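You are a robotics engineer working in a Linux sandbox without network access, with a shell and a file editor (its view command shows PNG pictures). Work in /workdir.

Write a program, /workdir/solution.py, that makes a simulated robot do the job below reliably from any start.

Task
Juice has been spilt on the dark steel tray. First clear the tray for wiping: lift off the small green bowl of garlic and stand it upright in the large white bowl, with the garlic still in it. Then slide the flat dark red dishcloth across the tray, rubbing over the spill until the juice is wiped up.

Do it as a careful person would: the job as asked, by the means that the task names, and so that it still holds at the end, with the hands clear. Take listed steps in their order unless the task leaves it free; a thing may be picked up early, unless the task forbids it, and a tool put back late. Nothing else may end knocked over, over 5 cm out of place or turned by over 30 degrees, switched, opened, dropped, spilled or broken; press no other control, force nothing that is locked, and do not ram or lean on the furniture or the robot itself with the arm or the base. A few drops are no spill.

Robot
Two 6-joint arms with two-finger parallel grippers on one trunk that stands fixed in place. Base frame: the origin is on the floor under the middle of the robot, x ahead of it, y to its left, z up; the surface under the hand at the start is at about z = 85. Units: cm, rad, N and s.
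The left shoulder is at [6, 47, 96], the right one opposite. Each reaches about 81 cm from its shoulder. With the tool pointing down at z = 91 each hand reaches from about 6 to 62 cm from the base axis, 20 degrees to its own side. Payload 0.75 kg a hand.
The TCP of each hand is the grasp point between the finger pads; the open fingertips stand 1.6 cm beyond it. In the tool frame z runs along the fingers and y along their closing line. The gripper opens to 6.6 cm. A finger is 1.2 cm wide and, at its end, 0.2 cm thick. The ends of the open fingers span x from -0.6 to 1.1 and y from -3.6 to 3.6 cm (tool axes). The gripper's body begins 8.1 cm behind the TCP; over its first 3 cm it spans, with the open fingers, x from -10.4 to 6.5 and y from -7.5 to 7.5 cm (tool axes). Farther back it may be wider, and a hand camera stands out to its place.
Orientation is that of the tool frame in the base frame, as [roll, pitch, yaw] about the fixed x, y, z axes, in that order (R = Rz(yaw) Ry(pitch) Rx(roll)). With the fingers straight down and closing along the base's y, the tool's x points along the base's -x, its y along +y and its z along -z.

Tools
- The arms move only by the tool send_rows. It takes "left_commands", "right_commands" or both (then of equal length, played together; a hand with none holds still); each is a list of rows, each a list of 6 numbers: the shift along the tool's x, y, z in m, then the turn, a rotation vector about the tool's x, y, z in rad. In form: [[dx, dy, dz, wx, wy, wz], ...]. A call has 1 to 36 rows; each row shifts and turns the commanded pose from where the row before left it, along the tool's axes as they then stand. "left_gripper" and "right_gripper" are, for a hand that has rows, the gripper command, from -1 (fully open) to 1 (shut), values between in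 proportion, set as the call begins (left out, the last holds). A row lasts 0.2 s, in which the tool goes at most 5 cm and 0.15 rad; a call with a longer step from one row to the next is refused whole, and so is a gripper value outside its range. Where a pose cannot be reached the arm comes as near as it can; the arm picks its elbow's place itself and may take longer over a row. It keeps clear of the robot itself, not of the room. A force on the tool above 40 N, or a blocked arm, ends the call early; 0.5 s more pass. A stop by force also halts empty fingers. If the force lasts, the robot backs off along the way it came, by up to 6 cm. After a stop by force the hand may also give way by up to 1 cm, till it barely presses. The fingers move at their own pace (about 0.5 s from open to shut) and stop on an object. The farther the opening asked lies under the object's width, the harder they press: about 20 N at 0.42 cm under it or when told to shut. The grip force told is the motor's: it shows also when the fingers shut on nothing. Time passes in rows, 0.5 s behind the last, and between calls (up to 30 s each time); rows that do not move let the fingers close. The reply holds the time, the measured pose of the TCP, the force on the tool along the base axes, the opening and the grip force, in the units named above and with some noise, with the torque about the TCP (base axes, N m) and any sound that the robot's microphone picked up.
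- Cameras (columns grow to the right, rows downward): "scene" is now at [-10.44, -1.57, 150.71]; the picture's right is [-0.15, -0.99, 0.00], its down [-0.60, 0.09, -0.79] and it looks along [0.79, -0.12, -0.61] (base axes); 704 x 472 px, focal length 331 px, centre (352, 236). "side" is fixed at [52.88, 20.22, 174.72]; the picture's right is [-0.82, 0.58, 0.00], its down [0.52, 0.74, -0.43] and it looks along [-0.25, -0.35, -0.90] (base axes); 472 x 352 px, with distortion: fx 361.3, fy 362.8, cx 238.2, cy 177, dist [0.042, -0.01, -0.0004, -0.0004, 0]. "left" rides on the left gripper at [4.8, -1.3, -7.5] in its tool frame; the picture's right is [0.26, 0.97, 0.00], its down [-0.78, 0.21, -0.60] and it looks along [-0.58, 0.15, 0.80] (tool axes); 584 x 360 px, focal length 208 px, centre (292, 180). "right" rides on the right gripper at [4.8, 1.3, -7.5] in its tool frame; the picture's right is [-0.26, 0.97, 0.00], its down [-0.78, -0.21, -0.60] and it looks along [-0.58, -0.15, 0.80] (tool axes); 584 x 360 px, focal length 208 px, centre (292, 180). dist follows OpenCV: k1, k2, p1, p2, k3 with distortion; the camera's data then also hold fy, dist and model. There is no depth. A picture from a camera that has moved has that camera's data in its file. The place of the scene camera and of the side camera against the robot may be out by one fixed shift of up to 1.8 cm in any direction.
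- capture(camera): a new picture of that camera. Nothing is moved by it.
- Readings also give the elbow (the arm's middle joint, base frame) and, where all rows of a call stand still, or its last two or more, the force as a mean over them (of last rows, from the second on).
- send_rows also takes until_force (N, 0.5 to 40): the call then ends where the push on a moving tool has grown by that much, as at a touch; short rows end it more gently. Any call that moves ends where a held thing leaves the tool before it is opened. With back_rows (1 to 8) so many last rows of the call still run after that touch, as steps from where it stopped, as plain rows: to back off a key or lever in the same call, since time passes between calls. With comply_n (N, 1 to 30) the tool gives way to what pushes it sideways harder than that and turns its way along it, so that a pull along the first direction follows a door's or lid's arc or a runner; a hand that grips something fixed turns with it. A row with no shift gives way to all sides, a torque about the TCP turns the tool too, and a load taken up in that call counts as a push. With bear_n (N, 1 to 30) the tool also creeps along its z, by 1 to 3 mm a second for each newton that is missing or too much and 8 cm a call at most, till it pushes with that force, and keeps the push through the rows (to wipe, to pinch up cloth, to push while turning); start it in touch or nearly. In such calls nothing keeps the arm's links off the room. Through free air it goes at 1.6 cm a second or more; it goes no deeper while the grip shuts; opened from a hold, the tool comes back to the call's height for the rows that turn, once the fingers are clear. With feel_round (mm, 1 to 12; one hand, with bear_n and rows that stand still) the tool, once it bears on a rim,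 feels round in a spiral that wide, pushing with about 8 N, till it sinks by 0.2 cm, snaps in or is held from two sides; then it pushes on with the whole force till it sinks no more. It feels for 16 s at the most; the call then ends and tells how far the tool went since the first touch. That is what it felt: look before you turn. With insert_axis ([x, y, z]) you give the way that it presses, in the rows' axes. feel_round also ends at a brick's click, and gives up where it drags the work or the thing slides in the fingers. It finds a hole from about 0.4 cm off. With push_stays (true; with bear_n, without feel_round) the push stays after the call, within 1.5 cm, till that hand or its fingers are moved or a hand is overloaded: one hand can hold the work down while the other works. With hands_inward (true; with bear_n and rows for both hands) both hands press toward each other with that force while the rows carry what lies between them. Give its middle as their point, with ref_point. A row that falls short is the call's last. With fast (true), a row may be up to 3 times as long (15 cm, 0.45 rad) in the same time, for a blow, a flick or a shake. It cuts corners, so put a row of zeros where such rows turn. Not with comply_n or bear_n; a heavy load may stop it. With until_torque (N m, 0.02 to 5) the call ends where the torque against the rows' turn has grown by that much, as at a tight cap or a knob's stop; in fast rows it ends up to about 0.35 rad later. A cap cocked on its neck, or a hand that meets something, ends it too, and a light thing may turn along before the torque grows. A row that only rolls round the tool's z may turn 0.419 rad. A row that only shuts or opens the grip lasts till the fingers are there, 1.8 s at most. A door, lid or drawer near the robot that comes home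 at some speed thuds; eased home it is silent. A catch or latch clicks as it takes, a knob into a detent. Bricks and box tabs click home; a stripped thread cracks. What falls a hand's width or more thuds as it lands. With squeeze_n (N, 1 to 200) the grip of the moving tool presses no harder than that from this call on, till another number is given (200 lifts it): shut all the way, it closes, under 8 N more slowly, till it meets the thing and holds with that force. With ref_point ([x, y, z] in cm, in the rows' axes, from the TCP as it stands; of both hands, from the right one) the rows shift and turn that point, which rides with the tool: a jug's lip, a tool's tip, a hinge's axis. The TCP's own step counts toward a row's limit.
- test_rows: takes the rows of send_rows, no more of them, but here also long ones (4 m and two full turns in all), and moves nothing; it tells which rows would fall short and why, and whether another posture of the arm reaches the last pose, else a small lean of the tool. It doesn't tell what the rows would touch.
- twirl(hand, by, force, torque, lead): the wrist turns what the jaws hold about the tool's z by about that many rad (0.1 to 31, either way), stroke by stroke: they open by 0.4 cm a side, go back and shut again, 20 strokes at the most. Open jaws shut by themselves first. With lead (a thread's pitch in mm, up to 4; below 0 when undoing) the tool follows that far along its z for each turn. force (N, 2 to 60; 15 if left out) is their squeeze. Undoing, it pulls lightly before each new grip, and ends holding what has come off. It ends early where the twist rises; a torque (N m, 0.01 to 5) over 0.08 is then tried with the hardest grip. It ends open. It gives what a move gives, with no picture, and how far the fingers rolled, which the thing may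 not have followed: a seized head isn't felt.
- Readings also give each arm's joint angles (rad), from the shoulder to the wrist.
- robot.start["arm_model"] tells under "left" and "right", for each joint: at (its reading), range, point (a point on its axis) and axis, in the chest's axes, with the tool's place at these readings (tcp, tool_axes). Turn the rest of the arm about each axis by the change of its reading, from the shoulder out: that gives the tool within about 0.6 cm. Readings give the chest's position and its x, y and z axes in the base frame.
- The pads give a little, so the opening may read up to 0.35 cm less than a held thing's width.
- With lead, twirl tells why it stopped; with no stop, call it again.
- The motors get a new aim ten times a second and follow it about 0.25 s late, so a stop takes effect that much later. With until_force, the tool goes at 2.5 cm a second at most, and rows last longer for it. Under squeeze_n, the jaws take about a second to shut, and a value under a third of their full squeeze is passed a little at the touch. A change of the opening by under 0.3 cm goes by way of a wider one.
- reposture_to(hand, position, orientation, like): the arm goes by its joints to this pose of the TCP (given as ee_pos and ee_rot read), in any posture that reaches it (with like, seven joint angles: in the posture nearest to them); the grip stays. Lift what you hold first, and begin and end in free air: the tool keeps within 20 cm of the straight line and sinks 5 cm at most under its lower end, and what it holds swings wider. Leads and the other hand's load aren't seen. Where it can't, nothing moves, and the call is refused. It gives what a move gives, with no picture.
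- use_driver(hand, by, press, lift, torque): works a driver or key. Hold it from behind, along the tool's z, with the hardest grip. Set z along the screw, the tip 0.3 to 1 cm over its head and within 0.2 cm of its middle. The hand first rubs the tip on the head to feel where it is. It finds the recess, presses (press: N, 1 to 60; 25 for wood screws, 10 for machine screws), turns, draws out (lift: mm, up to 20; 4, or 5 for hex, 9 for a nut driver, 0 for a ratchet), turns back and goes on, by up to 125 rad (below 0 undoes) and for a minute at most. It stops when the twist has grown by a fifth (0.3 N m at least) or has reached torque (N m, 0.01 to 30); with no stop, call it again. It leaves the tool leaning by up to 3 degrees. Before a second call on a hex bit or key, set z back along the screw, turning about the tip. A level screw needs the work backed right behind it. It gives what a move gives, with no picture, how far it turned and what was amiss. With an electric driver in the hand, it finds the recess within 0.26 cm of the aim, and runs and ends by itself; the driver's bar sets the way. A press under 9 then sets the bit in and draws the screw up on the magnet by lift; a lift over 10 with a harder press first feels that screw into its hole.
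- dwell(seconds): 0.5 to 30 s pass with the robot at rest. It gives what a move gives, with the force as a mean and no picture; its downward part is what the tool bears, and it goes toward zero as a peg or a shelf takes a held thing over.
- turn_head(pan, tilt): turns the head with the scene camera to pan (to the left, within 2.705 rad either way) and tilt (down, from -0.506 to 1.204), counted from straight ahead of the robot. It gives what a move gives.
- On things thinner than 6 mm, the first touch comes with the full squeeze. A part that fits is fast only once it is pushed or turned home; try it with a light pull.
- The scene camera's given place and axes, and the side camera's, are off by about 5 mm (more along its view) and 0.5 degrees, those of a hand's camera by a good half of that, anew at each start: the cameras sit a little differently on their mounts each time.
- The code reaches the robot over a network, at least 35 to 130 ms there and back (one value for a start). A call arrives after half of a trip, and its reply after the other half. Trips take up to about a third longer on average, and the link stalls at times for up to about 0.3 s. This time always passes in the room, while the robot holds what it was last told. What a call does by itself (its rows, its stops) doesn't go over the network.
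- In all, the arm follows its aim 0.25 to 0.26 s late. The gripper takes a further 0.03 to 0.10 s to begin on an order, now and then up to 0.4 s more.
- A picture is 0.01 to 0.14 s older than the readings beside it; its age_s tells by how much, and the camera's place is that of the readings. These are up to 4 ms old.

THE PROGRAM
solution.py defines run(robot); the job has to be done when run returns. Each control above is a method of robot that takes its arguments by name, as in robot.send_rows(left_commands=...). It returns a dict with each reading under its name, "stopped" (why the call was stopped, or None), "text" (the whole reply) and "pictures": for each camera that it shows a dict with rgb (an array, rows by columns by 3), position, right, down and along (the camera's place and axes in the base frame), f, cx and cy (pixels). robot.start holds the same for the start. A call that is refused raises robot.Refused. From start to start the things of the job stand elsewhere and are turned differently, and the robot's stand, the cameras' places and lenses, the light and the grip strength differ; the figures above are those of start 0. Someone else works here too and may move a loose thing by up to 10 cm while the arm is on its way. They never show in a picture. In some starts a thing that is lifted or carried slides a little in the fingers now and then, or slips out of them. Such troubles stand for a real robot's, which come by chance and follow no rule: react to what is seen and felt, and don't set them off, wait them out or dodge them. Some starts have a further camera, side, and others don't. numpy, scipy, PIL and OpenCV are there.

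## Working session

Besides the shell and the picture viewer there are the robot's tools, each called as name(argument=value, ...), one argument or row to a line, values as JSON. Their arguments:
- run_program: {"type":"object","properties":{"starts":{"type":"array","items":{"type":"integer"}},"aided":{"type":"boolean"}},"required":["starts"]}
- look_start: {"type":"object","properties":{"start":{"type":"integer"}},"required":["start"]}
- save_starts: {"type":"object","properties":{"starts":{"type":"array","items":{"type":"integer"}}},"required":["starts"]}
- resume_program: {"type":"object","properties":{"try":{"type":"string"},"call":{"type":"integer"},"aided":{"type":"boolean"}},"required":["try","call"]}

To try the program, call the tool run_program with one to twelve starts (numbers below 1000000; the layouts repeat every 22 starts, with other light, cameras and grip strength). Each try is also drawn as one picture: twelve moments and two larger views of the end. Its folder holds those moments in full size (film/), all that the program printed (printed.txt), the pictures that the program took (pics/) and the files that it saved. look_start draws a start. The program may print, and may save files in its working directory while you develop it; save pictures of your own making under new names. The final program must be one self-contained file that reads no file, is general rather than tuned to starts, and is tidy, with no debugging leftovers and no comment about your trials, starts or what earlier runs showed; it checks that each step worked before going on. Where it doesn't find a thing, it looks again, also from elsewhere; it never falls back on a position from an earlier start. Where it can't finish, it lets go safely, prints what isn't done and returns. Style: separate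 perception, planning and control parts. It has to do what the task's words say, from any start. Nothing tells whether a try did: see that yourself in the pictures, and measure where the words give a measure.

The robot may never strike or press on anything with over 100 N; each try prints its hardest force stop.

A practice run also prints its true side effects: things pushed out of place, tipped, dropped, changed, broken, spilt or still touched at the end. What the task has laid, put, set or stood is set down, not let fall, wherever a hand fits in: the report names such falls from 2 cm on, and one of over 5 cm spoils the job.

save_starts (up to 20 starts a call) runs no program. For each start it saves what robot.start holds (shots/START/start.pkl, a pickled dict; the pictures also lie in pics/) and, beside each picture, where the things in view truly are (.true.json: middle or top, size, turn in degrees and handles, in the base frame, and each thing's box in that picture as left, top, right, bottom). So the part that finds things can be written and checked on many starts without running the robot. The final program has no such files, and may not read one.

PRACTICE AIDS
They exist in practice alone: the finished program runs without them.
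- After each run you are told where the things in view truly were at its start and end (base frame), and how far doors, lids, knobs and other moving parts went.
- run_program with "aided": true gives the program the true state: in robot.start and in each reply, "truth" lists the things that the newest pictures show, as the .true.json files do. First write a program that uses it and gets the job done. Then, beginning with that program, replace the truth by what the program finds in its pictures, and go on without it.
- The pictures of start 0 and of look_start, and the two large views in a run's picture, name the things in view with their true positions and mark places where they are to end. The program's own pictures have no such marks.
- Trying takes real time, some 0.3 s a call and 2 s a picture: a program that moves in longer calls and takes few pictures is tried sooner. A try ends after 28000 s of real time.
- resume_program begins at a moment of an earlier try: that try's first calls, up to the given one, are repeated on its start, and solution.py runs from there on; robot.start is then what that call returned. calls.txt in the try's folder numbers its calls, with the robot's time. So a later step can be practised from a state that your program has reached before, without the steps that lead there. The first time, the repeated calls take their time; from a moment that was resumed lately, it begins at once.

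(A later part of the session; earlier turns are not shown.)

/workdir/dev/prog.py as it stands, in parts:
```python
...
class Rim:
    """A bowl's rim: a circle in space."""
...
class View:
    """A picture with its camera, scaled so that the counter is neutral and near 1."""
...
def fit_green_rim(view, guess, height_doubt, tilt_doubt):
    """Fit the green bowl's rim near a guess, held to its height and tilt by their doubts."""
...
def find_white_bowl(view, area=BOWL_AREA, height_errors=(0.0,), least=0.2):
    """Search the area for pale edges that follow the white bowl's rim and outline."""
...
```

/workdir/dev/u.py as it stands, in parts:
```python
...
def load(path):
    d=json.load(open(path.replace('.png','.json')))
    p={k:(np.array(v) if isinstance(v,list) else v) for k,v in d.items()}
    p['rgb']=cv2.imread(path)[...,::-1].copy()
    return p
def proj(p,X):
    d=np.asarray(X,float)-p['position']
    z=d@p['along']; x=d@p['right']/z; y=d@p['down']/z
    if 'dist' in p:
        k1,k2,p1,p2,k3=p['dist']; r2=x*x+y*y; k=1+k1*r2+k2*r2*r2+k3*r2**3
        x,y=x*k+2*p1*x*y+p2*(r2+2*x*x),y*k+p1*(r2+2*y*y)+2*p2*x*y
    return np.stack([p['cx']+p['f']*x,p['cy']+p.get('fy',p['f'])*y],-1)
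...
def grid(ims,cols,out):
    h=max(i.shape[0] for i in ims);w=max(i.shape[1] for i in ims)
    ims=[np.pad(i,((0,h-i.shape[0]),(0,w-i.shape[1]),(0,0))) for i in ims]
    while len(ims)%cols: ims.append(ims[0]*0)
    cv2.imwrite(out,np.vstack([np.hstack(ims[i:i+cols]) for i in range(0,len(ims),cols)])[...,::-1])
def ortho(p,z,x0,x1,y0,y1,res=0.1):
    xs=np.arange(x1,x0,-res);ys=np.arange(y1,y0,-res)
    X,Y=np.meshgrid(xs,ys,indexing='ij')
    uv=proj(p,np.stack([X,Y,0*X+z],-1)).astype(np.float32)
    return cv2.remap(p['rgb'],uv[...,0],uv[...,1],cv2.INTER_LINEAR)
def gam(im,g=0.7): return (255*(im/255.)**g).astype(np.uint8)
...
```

View /workdir/viz/b.png

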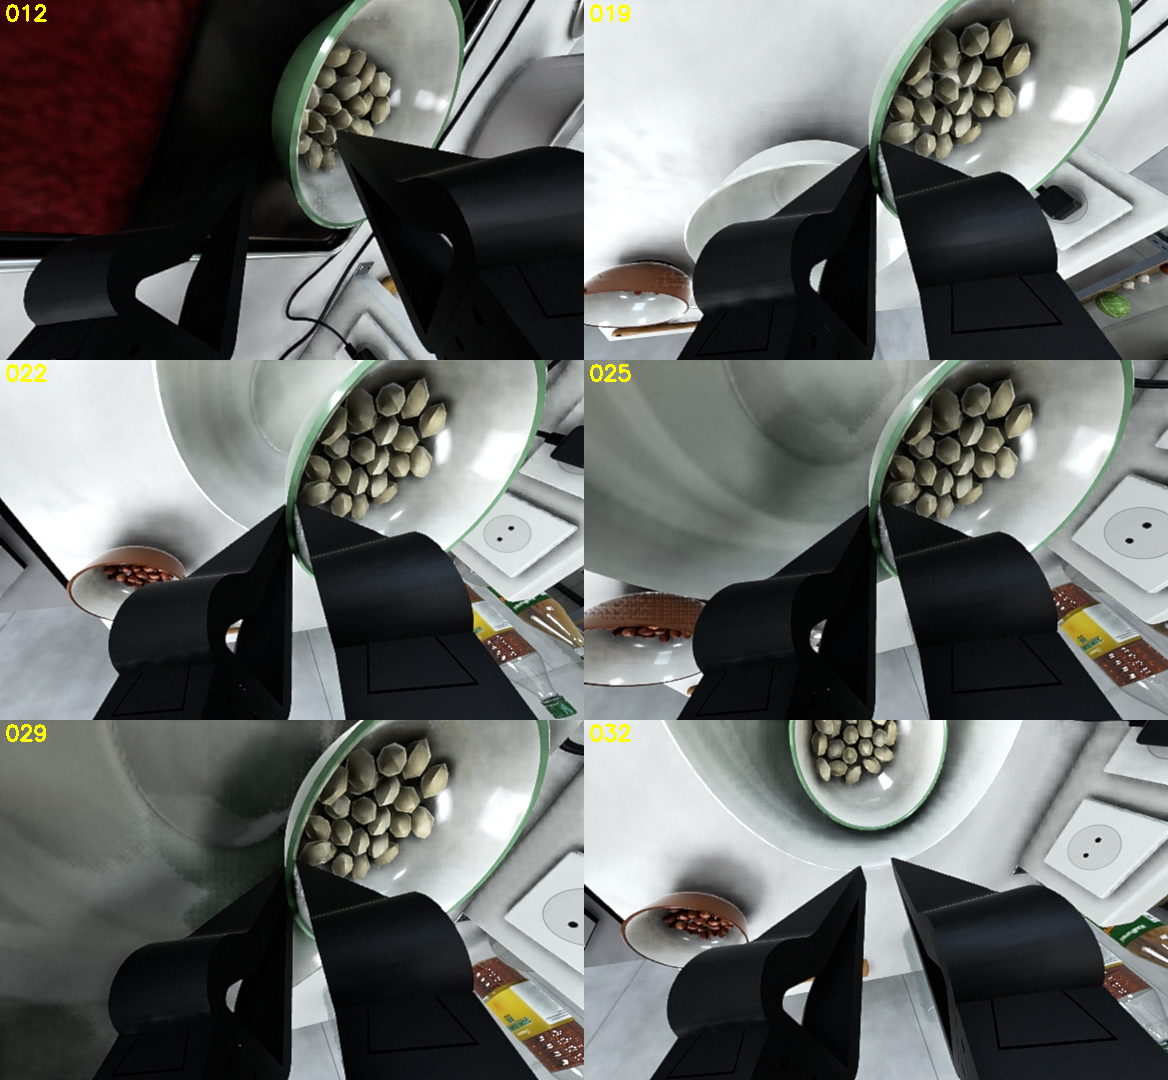

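View /workdir/viz/a.png

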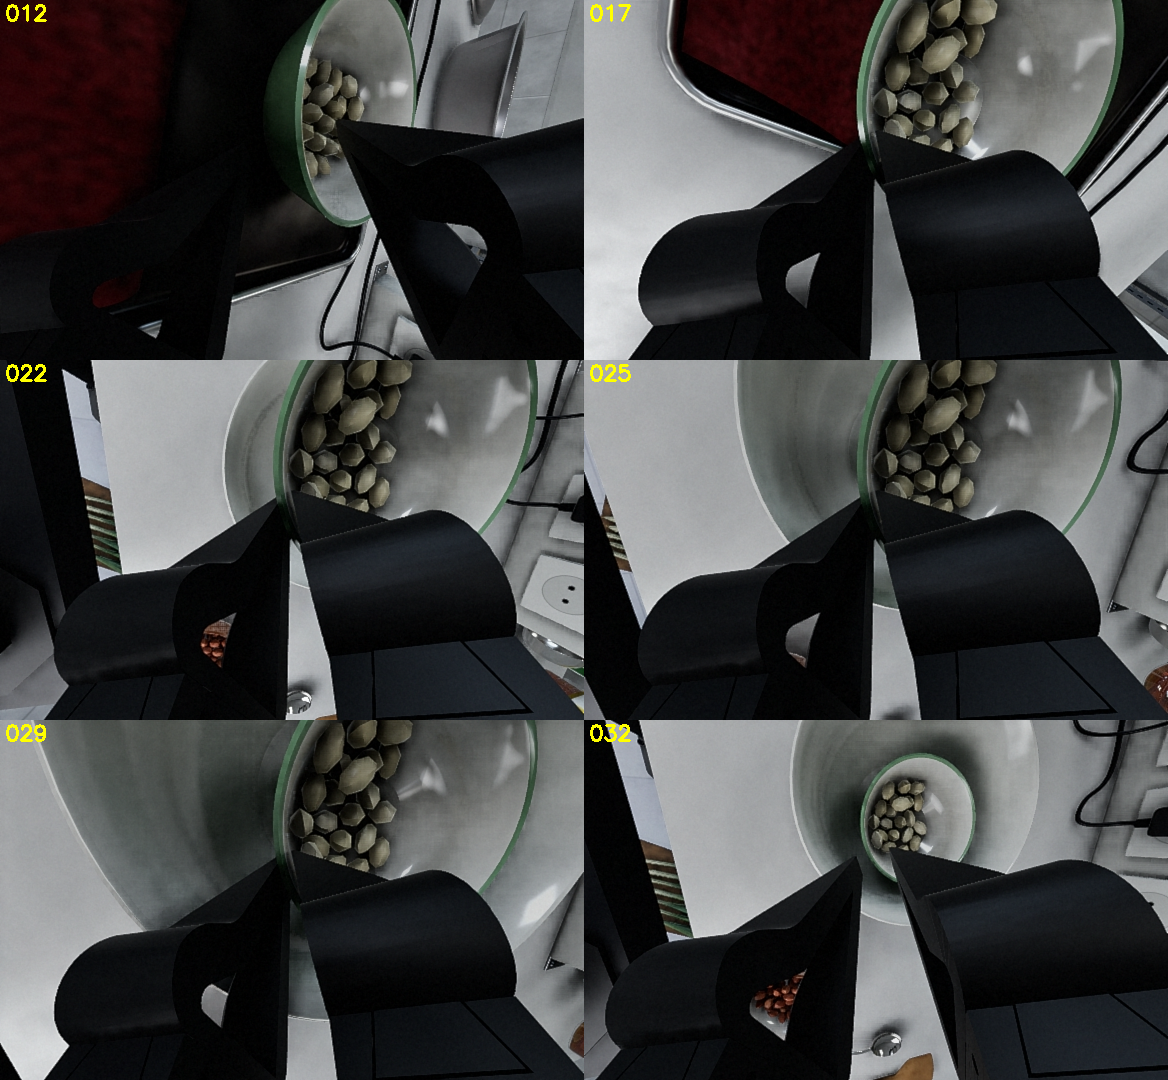

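```bash
cd /workdir && cat runs/008_start4/pics/022_right.json; echo; cat runs/008_start4/calls.txt | sed -n 15,28p | cut -c1-200; cat > /tmp/f.py <<'E'
import sys;sys.path.insert(0,'/workdir/dev')
from u import *
p=load('/workdir/runs/008_start4/pics/019_right.png')
# tool-frame camera
q=dict(p);q['position']=np.array([4.8,1.3,-7.5]);q['right']=np.array([-0.26,0.97,0]);q['down']=np.array([-0.78,-0.21,-0.6]);q['along']=np.array([-0.58,-0.15,0.8])
ims=[]
for x in (0.6,1.4):
    ys=np.arange(-8,8,0.025);zs=np.arange(-9,3,0.025)
    Z,Y=np.meshgrid(zs,ys,indexing='ij')
    uv=proj(q,np.stack([0*Y+x,Y,Z],-1)).astype(np.float32)
    im=gam(cv2.remap(p['rgb'],uv[...,0],uv[...,1],cv2.INTER_LINEAR),0.5).copy()
    for k in range(-8,8):
        cv2.line(im,(int((k+8)/0.025),0),(int((k+8)/0.025),480),(255,0,0) if k==0 else (90,90,200),1)
    for k in range(-9,3):
        cv2.line(im,(0,int((k+9)/0.025)),(640,int((k+9)/0.025)),(255,0,0) if k==0 else (90,90,200),1)
    ims.append(im)
s=cv2.imread('/workdir/runs/008_start4/pics/035_scene.png')[...,::-1]
ims.append(gam(cv2.resize(s[40:280,400:704],None,fx=2,fy=2,interpolation=cv2.INTER_CUBIC),0.5))
s=cv2.imread('/workdir/runs/008_start4/pics/023_scene.png')[...,::-1]
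ims.append(gam(cv2.resize(s[40:280,340:644],None,fx=2,fy=2,interpolation=cv2.INTER_CUBIC),0.7))
grid(ims,2,'/workdir/viz/a.png')
E
python3 /tmp/f.py
```

```text
{"position": [40.31, -28.04, 107.98], "right": [0.963, 0.1169, 0.2426], "down": [-0.0505, -0.8068, 0.5886], "along": [0.2645, -0.5791, -0.7712], "f": 207.9, "cx": 292.0, "cy": 180.0, "age_s": 0.023}
15 20.9 s send_rows
16 20.9 s capture
17 21.0 s capture
18 23.6 s send_rows
19 23.7 s capture
20 23.8 s capture
21 26.2 s send_rows
22 26.2 s capture
23 28.1 s send_rows
24 29.1 s send_rows
25 29.1 s capture
26 30.5 s send_rows
27 33.1 s send_rows
28 33.1 s capture
```

View /workdir/viz/a.png

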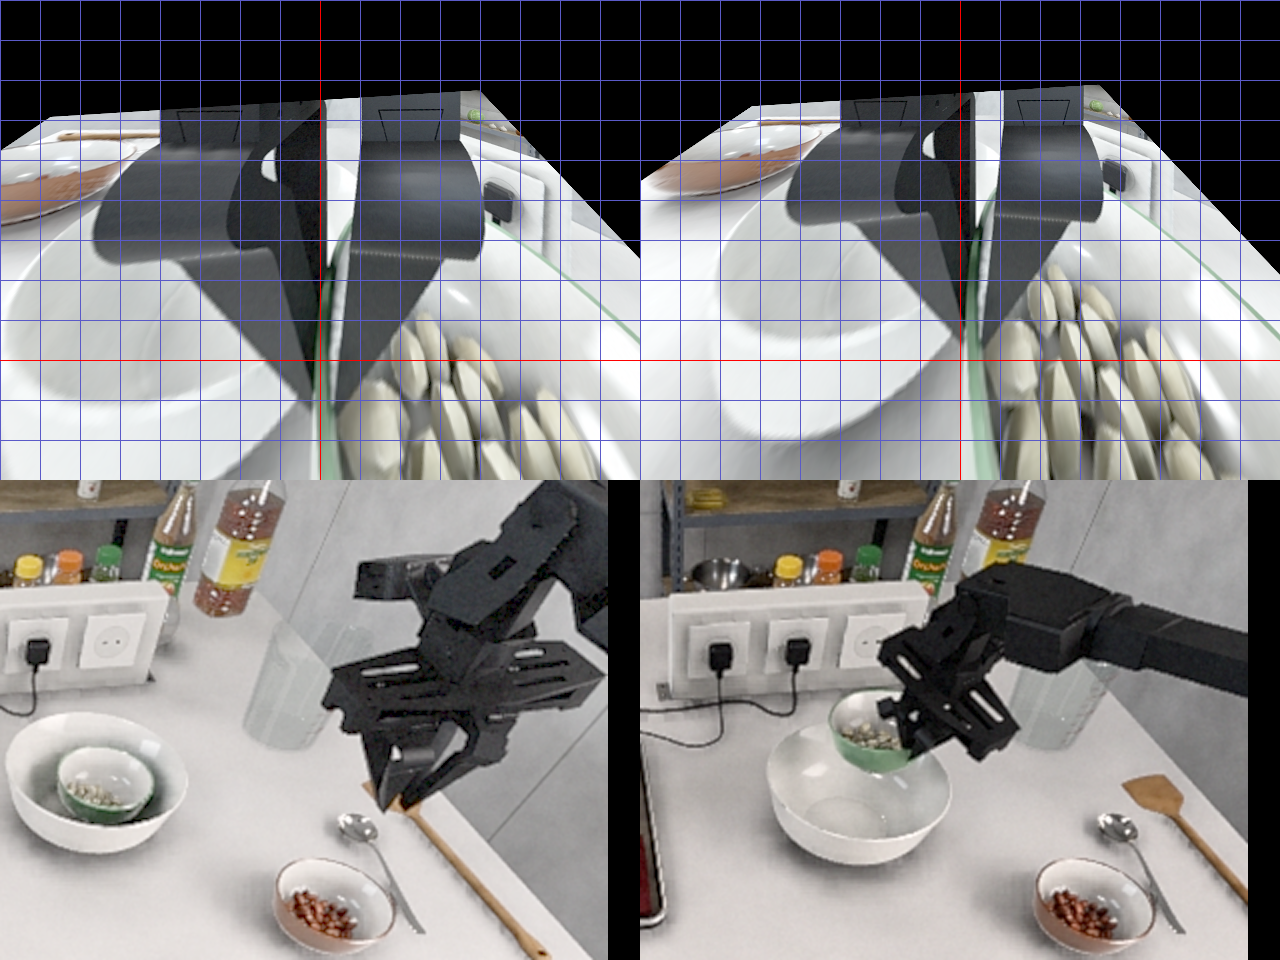

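```bash
cd /workdir && cat > /tmp/g.py <<'E'
import sys;sys.path.insert(0,'/workdir/dev')
from u import *
import prog as P
np.set_printoptions(precision=2,suppress=True)
for d,n,hand,nn,G,W in (('008_start4','020',[50.2,-12.98,99.23],[0.04,0.01,1],(50.4,-13.1,96.2),(47.5,-29.7)),('008_start4','023',[47.87,-31.26,101.23],[0.04,0,1],(48.0,-31.3,98.4),(47.5,-29.7)),('008_start8','020',[49.59,-9.85,98.87],[0.01,0.01,1],(49.8,-10.1,96.8),(47.8,-28.1)),('008_start8','023',[45.47,-27.44,102.15],[0.03,0,1],(45.8,-27.6,99.9),(47.8,-28.1))):
    v=P.View(load(f'runs/{d}/pics/{n}_scene.png'))
    w=P.find_white_bowl(v)
    for hd,td in((0.01,0.001),(0.01,0.1),(2,0.1)):
        g=P.fit_green_rim(v,P.Rim(np.array(hand),P.UP),hd,td)
        print(d,n,g.centre,g.normal,g.support,'w-g',(w.centre-g.centre)[:2],'true',np.array(W)-G[:2],'err',(w.centre-g.centre)[:2]-(np.array(W)-G[:2]),'zt',G[2]+2.65)
ims=[]
for d in('008_start4','008_start8'):
    fs=sorted(glob.glob(f'runs/{d}/pics/*_scene.png'))[-4:];ss=sorted(glob.glob(f'runs/{d}/pics/*_side.png'))
    for L in(fs,ss):
        for f in L: ims.append(gam(ortho(load(f),85.4,32,70,-8,34,0.14),0.6))
grid(ims,4,'viz/a.png')
E
python3 /tmp/g.py
```

```text
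008_start4 020 [ 51.76 -12.43  99.23] [0. 0. 1.] 0.3416666666666667 w-g [ -2.56 -17.47] true [ -2.9 -16.6] err [ 0.34 -0.87] zt 98.85000000000001
008_start4 020 [ 51.68 -12.67  99.23] [0.03 0.09 1.  ] 0.39166666666666666 w-g [ -2.48 -17.23] true [ -2.9 -16.6] err [ 0.42 -0.63] zt 98.85000000000001
008_start4 020 [ 50.49 -12.55 100.17] [0.04 0.1  0.99] 0.39166666666666666 w-g [ -1.29 -17.35] true [ -2.9 -16.6] err [ 1.61 -0.75] zt 98.85000000000001
008_start4 023 [ 49.94 -30.77 101.23] [ 0. -0.  1.] 0.2916666666666667 w-g [-0.64  1.07] true [-0.5  1.6] err [-0.14 -0.53] zt 101.05000000000001
008_start4 023 [ 49.8  -31.07 101.23] [0.05 0.06 1.  ] 0.3 w-g [-0.5   1.37] true [-0.5  1.6] err [ 0.   -0.23] zt 101.05000000000001
008_start4 023 [ 49.74 -31.06 101.27] [0.05 0.06 1.  ] 0.3 w-g [-0.44  1.36] true [-0.5  1.6] err [ 0.06 -0.24] zt 101.05000000000001
008_start8 020 [ 52.05 -10.9   98.87] [-0. -0.  1.] 0.39166666666666666 w-g [ -3.85 -18.3 ] true [ -2. -18.] err [-1.85 -0.3 ] zt 99.45
008_start8 020 [ 52.25 -10.8   98.87] [-0.05 -0.05  1.  ] 0.4 w-g [ -4.05 -18.4 ] true [ -2. -18.] err [-2.05 -0.4 ] zt 99.45
008_start8 020 [ 51.29 -10.73  99.72] [-0.05 -0.04  1.  ] 0.39166666666666666 w-g [ -3.09 -18.47] true [ -2. -18.] err [-1.09 -0.47] zt 99.45
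008_start8 023 [ 47.75 -29.51 102.15] [-0. -0.  1.] 0.2916666666666667 w-g [0.85 0.61] true [ 2.  -0.5] err [-1.15  1.11] zt 102.55000000000001
008_start8 023 [ 47.34 -28.92 102.15] [ 0.04 -0.14  0.99] 0.35 w-g [1.26 0.02] true [ 2.  -0.5] err [-0.74  0.52] zt 102.55000000000001
008_start8 023 [ 45.84 -28.33 103.49] [ 0.02 -0.12  0.99] 0.3333333333333333 w-g [ 2.76 -0.57] true [ 2.  -0.5] err [ 0.76 -0.07] zt 102.55000000000001
```

View /workdir/viz/a.png

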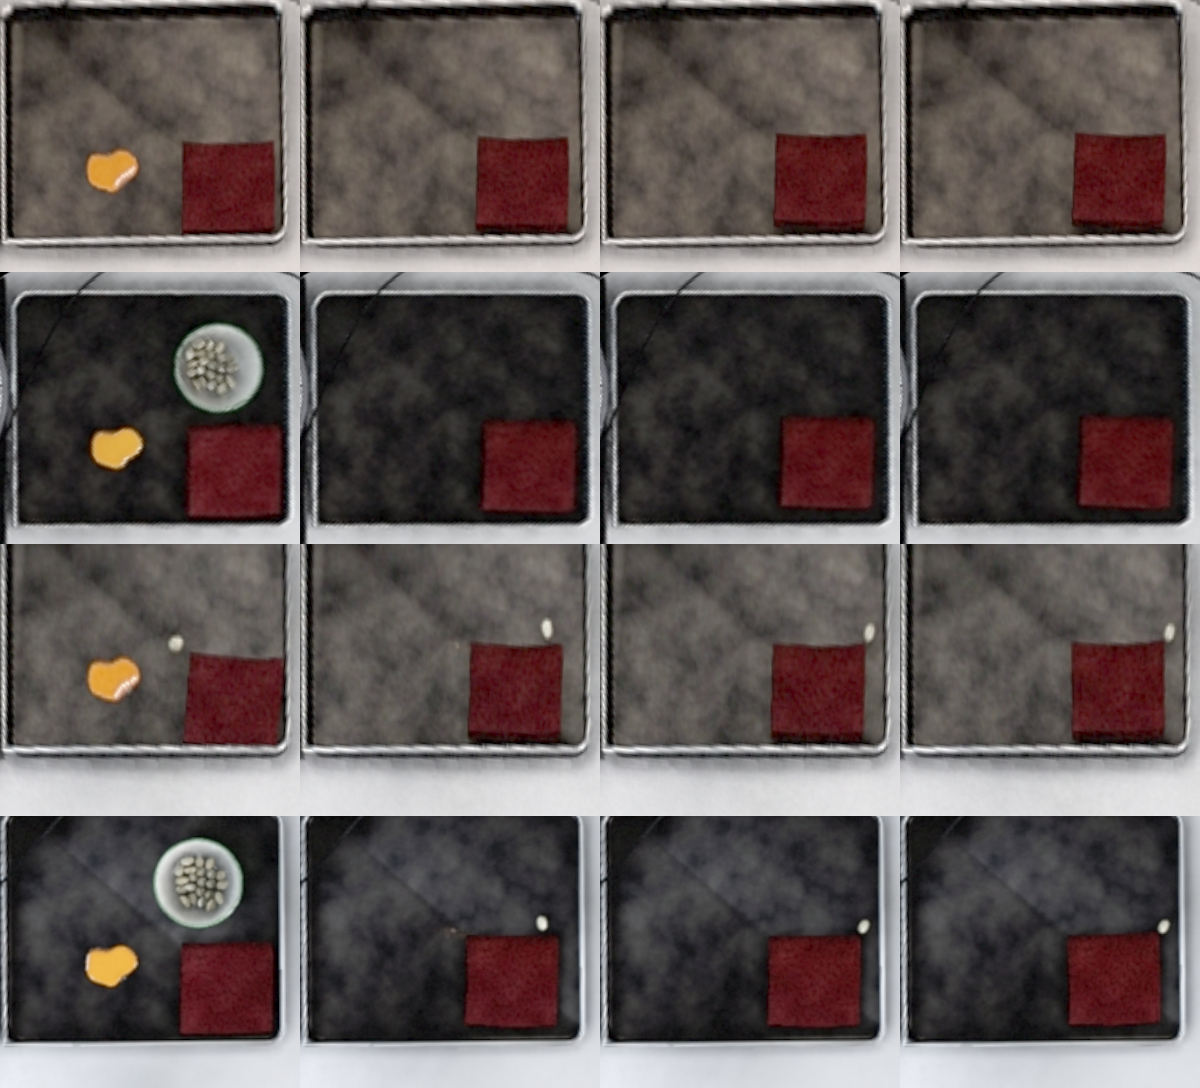

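```bash
cd /workdir && cp solution.py /tmp/sol_keep.py && cat > solution.py <<'E'
def run(robot):
    Z=[[0.0]*6]
    def g(o): return 1-2*o/6.6
    def cap():
        robot.capture(camera='right'); robot.capture(camera='side')
    cap()
    for o,n in((1.8,2),(0,3)):
        r=robot.send_rows(right_commands=Z*n,right_gripper=g(o)); print(r['right_width'],r['right_ee_pos']); cap()
    r=robot.capture(camera='right'); print([t['name'] for t in r['truth']]); print([t for t in r['truth'] if t['name']=='green bowl'])
E
```

```text
(no output)
```

resume_program(
  try="008_start8",
  call=9,
  aided=true,
)

```text
start 8: the program ran to its end; ended at 19 s after 9 calls; force stops 0; side effects: garlic bowl is still touched; picture: runs/009_start8/film.png
truly, at the start (base frame, cm): green bowl middle [61.5, 5.1, 88.0], turned -90.0 degrees; mince bowl top [47.8, -28.1, 85.7], turned 113.0 degrees; dark red dishcloth middle [46.7, 1.8, 86.0], its own corners [[40.6, 8.3, 85.7], [40.5, -4.2, 85.7], [41.0, -4.5, 86.3], [40.9, 8.0, 86.3]], 52% lying open; cooker power key middle [40.3, 36.4, 91.0], slid to -0.0 (shut 0.0, open 0.2); cooker more key middle [40.3, 39.7, 91.0], slid to -0.0 (shut 0.0, open 0.2); cooker less key middle [40.3, 42.8, 91.0], slid to -0.0 (shut 0.0, open 0.2); dark steel tray middle [55.5, 13.1, 85.8], turned -90.0 degrees; large white bowl middle [47.8, -28.1, 89.3], turned 113.0 degrees; chopper cord middle [62.8, 22.8, 95.5]; steel stock pot middle [60.5, 47.4, 100.5], turned -90.0 degrees; black induction cooker middle [55.7, 47.3, 88.0], turned -90.0 degrees
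truly, at the end (base frame, cm): green bowl middle [61.6, 5.7, 90.1], turned -80.0 degrees; mince bowl top [47.8, -28.1, 85.7], turned 113.0 degrees; dark red dishcloth middle [46.7, 1.8, 86.0], its own corners [[40.6, 8.3, 85.7], [40.5, -4.2, 85.7], [41.0, -4.5, 86.3], [40.9, 8.0, 86.3]], 52% lying open; dark steel tray middle [55.5, 13.1, 85.8], turned -90.0 degrees; chopper cord middle [62.8, 22.8, 95.5]; cooker cord middle [79.9, 3.8, 85.7]; cooker more key middle [40.3, 39.7, 91.0], slid to -0.0 (shut 0.0, open 0.2); cooker less key middle [40.3, 42.8, 91.0], slid to -0.0 (shut 0.0, open 0.2); cooker power key middle [40.3, 36.4, 91.0], slid to -0.0 (shut 0.0, open 0.2); chopper plug middle [80.2, -18.0, 92.8], turned -90.0 degrees; large white bowl middle [47.8, -28.1, 89.3], turned 113.0 degrees; cooker plug middle [80.2, -29.0, 92.8], turned -90.0 degrees; teal chopper lid middle [38.1, 73.1, 99.2], turned -66.0 degrees; steel stock pot middle [60.5, 47.4, 100.5], turned -90.0 degrees; black induction cooker middle [55.7, 47.3, 88.0], turned -90.0 degrees; steel chopper bowl middle [38.1, 73.1, 91.6], turned -66.0 degrees
truly, parts that move: cooker power key slides from 0 (shut) to 2 (open) mm: -0 at the start, -0 to -0 on the way, -0 at the end; cooker more key slides from 0 (shut) to 2 (open) mm: -0 at the start, -0 to -0 on the way, -0 at the end; cooker less key slides from 0 (shut) to 2 (open) mm: -0 at the start, -0 to -0 on the way, -0 at the end
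1.8 [56.37, 2.99, 89.25]
0.29 [56.31, 3.01, 88.88]
['green bowl', 'mince bowl', 'dark red dishcloth', 'dark steel tray', 'chopper cord', 'cooker cord', 'cooker more key', 'cooker less key', 'cooker power key', 'chopper plug', 'large white bowl', 'teal chopper lid', 'steel stock pot', 'black induction cooker', 'steel chopper bowl']
[{'name': 'green bowl', 'centre': [61.6, 5.7, 90.1], 'size': [11.6, 11.3, 5.3], 'yaw': -80.0, 'tilt': 31, 'foot_top_z': [84.1, 96.2]}]
```

```bash
cd /workdir && ls runs/009_start8/pics && cat > /tmp/h.py <<'E'
import sys;sys.path.insert(0,'/workdir/dev')
from u import *
d=sys.argv[1]
R=sorted(glob.glob(f'{d}/pics/*_right.png'))[1:];S=sorted(glob.glob(f'{d}/pics/*_side.png'))[1:]
ims=[]
for r,s in zip(R,S):
    ims.append(gam(load(r)['rgb'],0.6)); ims.append(gam(ortho(load(s),88,44,72,-12,20,0.078),0.6))
grid(ims,2,'viz/a.png')
E
python3 /tmp/h.py runs/009_start8
```

```text
013_right.json
013_right.png
014_side.json
014_side.png
017_right.json
017_right.png
018_side.json
018_side.png
020_right.json
020_right.png
021_side.json
021_side.png
022_right.json
022_right.png
```

View /workdir/viz/a.png

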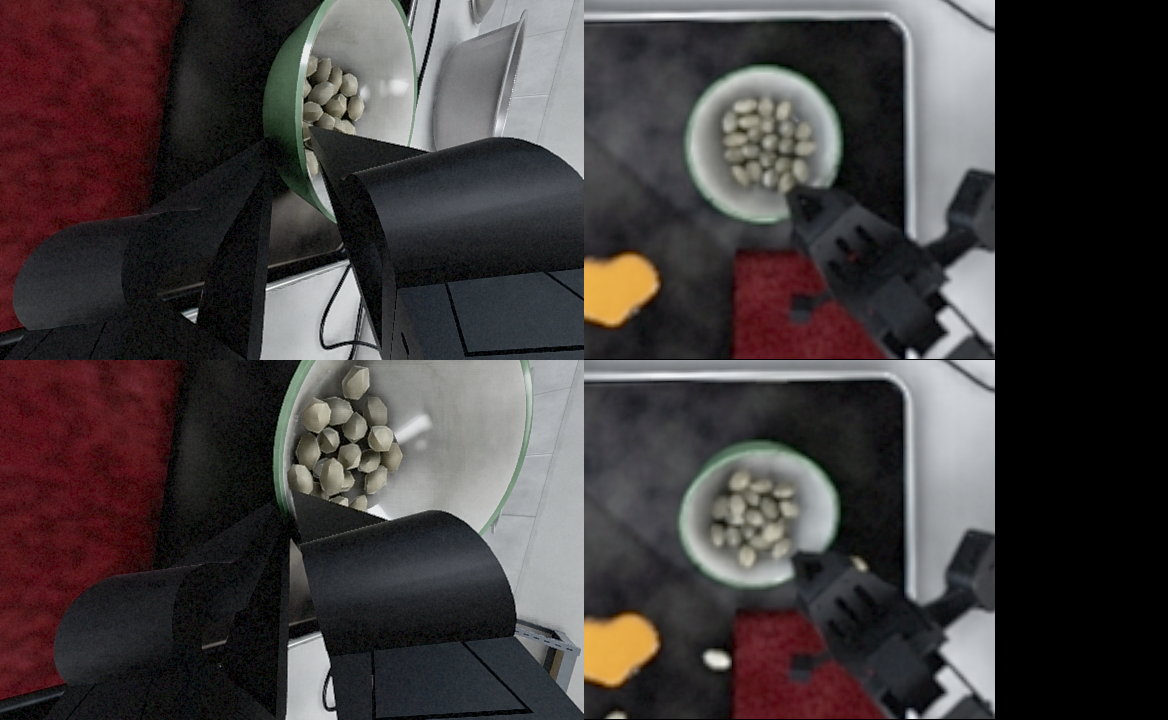

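```bash
cd /workdir && cat > solution.py <<'E'
def run(robot):
    Z=[[0.0]*6]
    def g(o): return 1-2*o/6.6
    def cap():
        r=robot.capture(camera='right'); robot.capture(camera='side')
        print([(t['centre'],t['tilt'],t['yaw']) for t in r['truth'] if t['name']=='green bowl'])
    for o,n,s in((2.2,2,200),(0,5,3),(0,3,7),(0,3,200)):
        r=robot.send_rows(right_commands=Z*n,right_gripper=g(o),squeeze_n=s); print(r['clock'],r['right_width'],r['right_grip_force'],r['right_ee_pos']); cap()
E
```

```text
(no output)
```

resume_program(
  try="008_start8",
  call=9,
  aided=true,
)

```text
start 8: the program ran to its end; ended at 22 s after 12 calls; force stops 0; side effects: garlic bowl is still touched; picture: runs/010_start8/film.png
truly, at the start (base frame, cm): green bowl middle [61.5, 5.1, 88.0], turned -90.0 degrees; mince bowl top [47.8, -28.1, 85.7], turned 113.0 degrees; dark red dishcloth middle [46.7, 1.8, 86.0], its own corners [[40.6, 8.3, 85.7], [40.5, -4.2, 85.7], [41.0, -4.5, 86.3], [40.9, 8.0, 86.3]], 52% lying open; cooker power key middle [40.3, 36.4, 91.0], slid to -0.0 (shut 0.0, open 0.2); cooker more key middle [40.3, 39.7, 91.0], slid to -0.0 (shut 0.0, open 0.2); cooker less key middle [40.3, 42.8, 91.0], slid to -0.0 (shut 0.0, open 0.2); dark steel tray middle [55.5, 13.1, 85.8], turned -90.0 degrees; large white bowl middle [47.8, -28.1, 89.3], turned 113.0 degrees; chopper cord middle [62.8, 22.8, 95.5]; steel stock pot middle [60.5, 47.4, 100.5], turned -90.0 degrees; black induction cooker middle [55.7, 47.3, 88.0], turned -90.0 degrees
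truly, at the end (base frame, cm): green bowl middle [61.7, 5.8, 88.7], turned -83.0 degrees; mince bowl top [47.8, -28.1, 85.7], turned 113.0 degrees; dark red dishcloth middle [46.7, 1.8, 86.0], its own corners [[40.6, 8.3, 85.7], [40.5, -4.2, 85.7], [41.0, -4.5, 86.3], [40.9, 8.0, 86.3]], 52% lying open; dark steel tray middle [55.5, 13.1, 85.8], turned -90.0 degrees; chopper cord middle [62.8, 22.8, 95.5]; cooker cord middle [79.9, 3.8, 85.7]; cooker more key middle [40.3, 39.7, 91.0], slid to -0.0 (shut 0.0, open 0.2); cooker less key middle [40.3, 42.8, 91.0], slid to -0.0 (shut 0.0, open 0.2); cooker power key middle [40.3, 36.4, 91.0], slid to -0.0 (shut 0.0, open 0.2); chopper plug middle [80.2, -18.0, 92.8], turned -90.0 degrees; large white bowl middle [47.8, -28.1, 89.3], turned 113.0 degrees; teal chopper motor middle [36.2, 72.1, 108.3], turned -152.0 degrees; cooker plug middle [80.2, -29.0, 92.8], turned -90.0 degrees; teal chopper lid middle [38.1, 73.1, 99.2], turned -66.0 degrees; steel stock pot middle [60.5, 47.4, 100.5], turned -90.0 degrees; black induction cooker middle [55.7, 47.3, 88.0], turned -90.0 degrees
truly, parts that move: cooker power key slides from 0 (shut) to 2 (open) mm: -0 at the start, -0 to -0 on the way, -0 at the end; cooker more key slides from 0 (shut) to 2 (open) mm: -0 at the start, -0 to -0 on the way, -0 at the end; cooker less key slides from 0 (shut) to 2 (open) mm: -0 at the start, -0 to -0 on the way, -0 at the end
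16.3 2.19 0.0 [56.32, 3.01, 89.31]
[([61.5, 5.1, 88.0], 0, -90.0)]
18.8 1.31 2.4 [56.43, 2.99, 89.24]
[([61.6, 5.6, 88.2], 3, -85.0)]
20.3 0.78 4.7 [56.31, 3.0, 88.91]
[([61.7, 5.8, 88.7], 14, -83.0)]
21.8 0.78 5.3 [56.32, 3.01, 88.9]
[([61.7, 5.8, 88.7], 14, -83.0)]
```

```bash
cd /workdir && python3 /tmp/h.py runs/010_start8
```

```text
(no output)
```

View /workdir/viz/a.png

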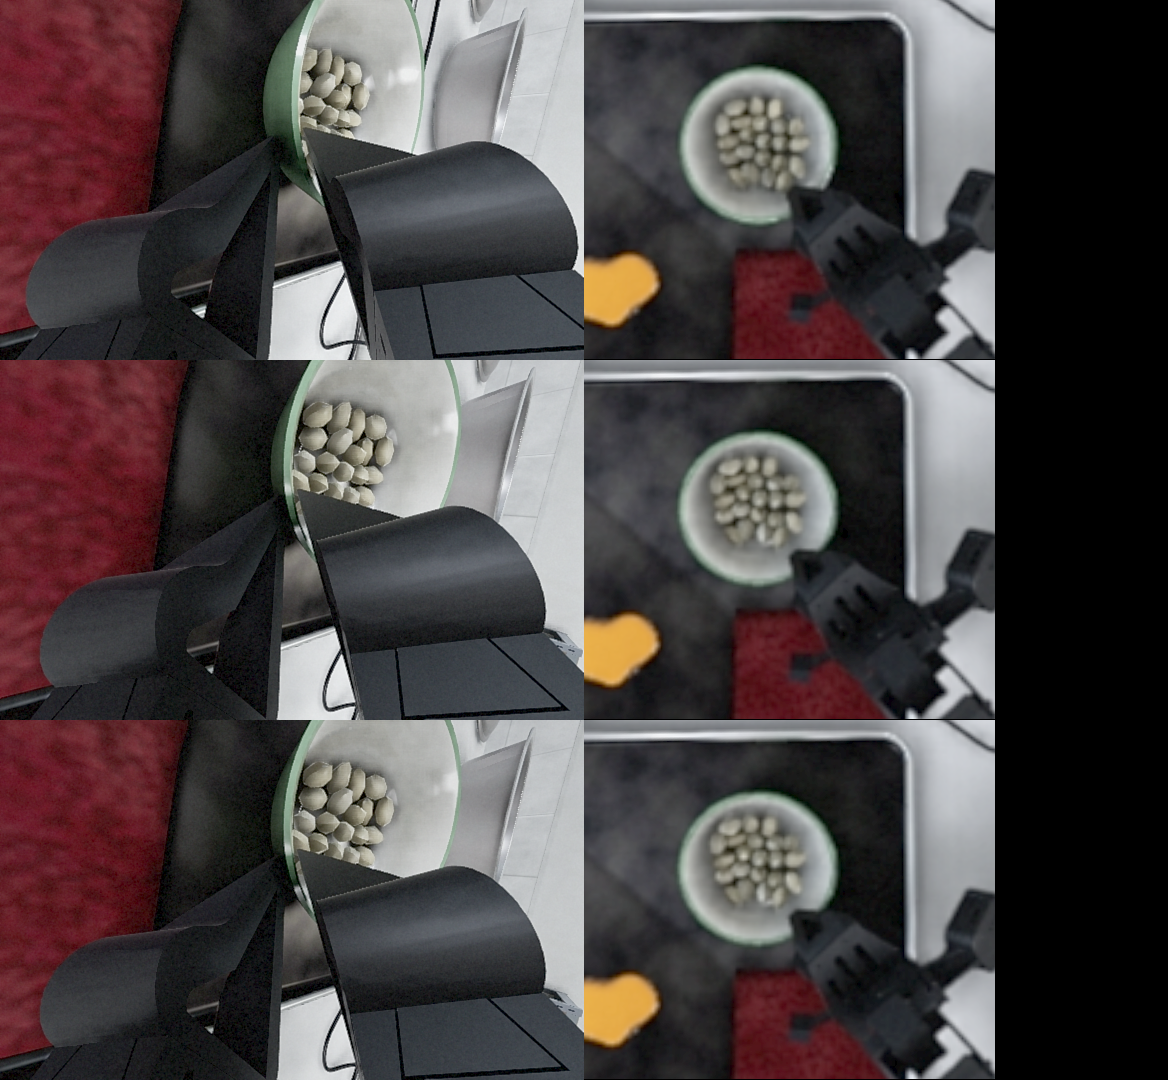

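```bash
cd /workdir && cat > solution.py <<'E'
def run(robot):
    Z=[[0.0]*6]
    def g(o): return 1-2*o/6.6
    def cap():
        r=robot.capture(camera='right'); robot.capture(camera='side')
        print([(t['centre'],t['tilt'],t['yaw']) for t in r['truth'] if t['name']=='green bowl'])
    robot.send_rows(right_commands=Z*2,right_gripper=g(2.2))
    for o,n,s in((0,2,3),(0,1,5),(0,1,7.5),(0,1,11),(0,1,16),(0,1,25),(0,1,60)):
        r=robot.send_rows(right_commands=Z*n,right_gripper=g(o),squeeze_n=s); print(s,r['clock'],r['right_width'],r['right_grip_force'],r['right_ee_pos'],end=' '); cap()
E
```

```text
(no output)
```

resume_program(
  try="008_start8",
  call=9,
  aided=true,
)

```text
start 8: the program ran to its end; ended at 27 s after 22 calls; force stops 0; side effects: garlic bowl is still touched; picture: runs/011_start8/film.png
truly, at the start (base frame, cm): green bowl middle [61.5, 5.1, 88.0], turned -90.0 degrees; mince bowl top [47.8, -28.1, 85.7], turned 113.0 degrees; dark red dishcloth middle [46.7, 1.8, 86.0], its own corners [[40.6, 8.3, 85.7], [40.5, -4.2, 85.7], [41.0, -4.5, 86.3], [40.9, 8.0, 86.3]], 52% lying open; cooker power key middle [40.3, 36.4, 91.0], slid to -0.0 (shut 0.0, open 0.2); cooker more key middle [40.3, 39.7, 91.0], slid to -0.0 (shut 0.0, open 0.2); cooker less key middle [40.3, 42.8, 91.0], slid to -0.0 (shut 0.0, open 0.2); dark steel tray middle [55.5, 13.1, 85.8], turned -90.0 degrees; large white bowl middle [47.8, -28.1, 89.3], turned 113.0 degrees; chopper cord middle [62.8, 22.8, 95.5]; steel stock pot middle [60.5, 47.4, 100.5], turned -90.0 degrees; black induction cooker middle [55.7, 47.3, 88.0], turned -90.0 degrees
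truly, at the end (base frame, cm): green bowl middle [61.6, 6.0, 90.0], turned -78.0 degrees; mince bowl top [47.8, -28.1, 85.7], turned 113.0 degrees; dark red dishcloth middle [46.7, 1.8, 86.0], its own corners [[40.6, 8.3, 85.7], [40.5, -4.2, 85.7], [41.0, -4.5, 86.3], [40.9, 8.0, 86.3]], 52% lying open; dark steel tray middle [55.5, 13.1, 85.8], turned -90.0 degrees; chopper cord middle [62.8, 22.8, 95.5]; cooker cord middle [79.9, 3.8, 85.7]; cooker more key middle [40.3, 39.7, 91.0], slid to -0.0 (shut 0.0, open 0.2); cooker less key middle [40.3, 42.8, 91.0], slid to -0.0 (shut 0.0, open 0.2); cooker power key middle [40.3, 36.4, 91.0], slid to -0.0 (shut 0.0, open 0.2); chopper plug middle [80.2, -18.0, 92.8], turned -90.0 degrees; large white bowl middle [47.8, -28.1, 89.3], turned 113.0 degrees; teal chopper motor middle [36.2, 72.1, 108.3], turned -152.0 degrees; cooker plug middle [80.2, -29.0, 92.8], turned -90.0 degrees; teal chopper lid middle [38.1, 73.1, 99.2], turned -66.0 degrees; steel stock pot middle [60.5, 47.4, 100.5], turned -90.0 degrees; black induction cooker middle [55.7, 47.3, 88.0], turned -90.0 degrees
truly, parts that move: cooker power key slides from 0 (shut) to 2 (open) mm: -0 at the start, -0 to -0 on the way, -0 at the end; cooker more key slides from 0 (shut) to 2 (open) mm: -0 at the start, -0 to -0 on the way, -0 at the end; cooker less key slides from 0 (shut) to 2 (open) mm: -0 at the start, -0 to -0 on the way, -0 at the end
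3 18.1 1.09 3.6 [56.36, 3.02, 89.15] [([61.6, 5.6, 88.4], 7, -84.0)]
5 19.3 1.09 3.2 [56.36, 3.03, 89.15] [([61.6, 5.7, 88.4], 7, -84.0)]
7.5 20.7 0.42 8.0 [56.32, 2.99, 88.93] [([61.6, 6.1, 89.6], 25, -78.0)]
11 22.4 0.32 10.6 [56.34, 3.03, 88.94] [([61.6, 6.1, 90.0], 30, -78.0)]
16 24.1 0.32 16.2 [56.36, 3.0, 88.93] [([61.6, 6.0, 90.0], 30, -78.0)]
25 25.2 0.29 33.2 [56.39, 2.96, 88.91] [([61.6, 6.0, 90.0], 30, -78.0)]
60 26.3 0.29 33.2 [56.39, 2.97, 88.9] [([61.6, 6.0, 90.0], 30, -78.0)]
```

```bash
cd /workdir && cat > /tmp/h.py <<'E'
import sys;sys.path.insert(0,'/workdir/dev')
from u import *
d=sys.argv[1]
R=sorted(f for f in glob.glob(f'{d}/pics/*_right.png') if '000_' not in f);S=sorted(f for f in glob.glob(f'{d}/pics/*_side.png') if '000_' not in f)
ims=[]
for r,s in zip(R,S):
    ims.append(gam(load(r)['rgb'][:240,220:540],0.6)); ims.append(gam(ortho(load(s),88,46,70,-11,21,0.1),0.6))
grid(ims,4,'viz/a.png')
E
python3 /tmp/h.py runs/011_start8
```

```text
(no output)
```

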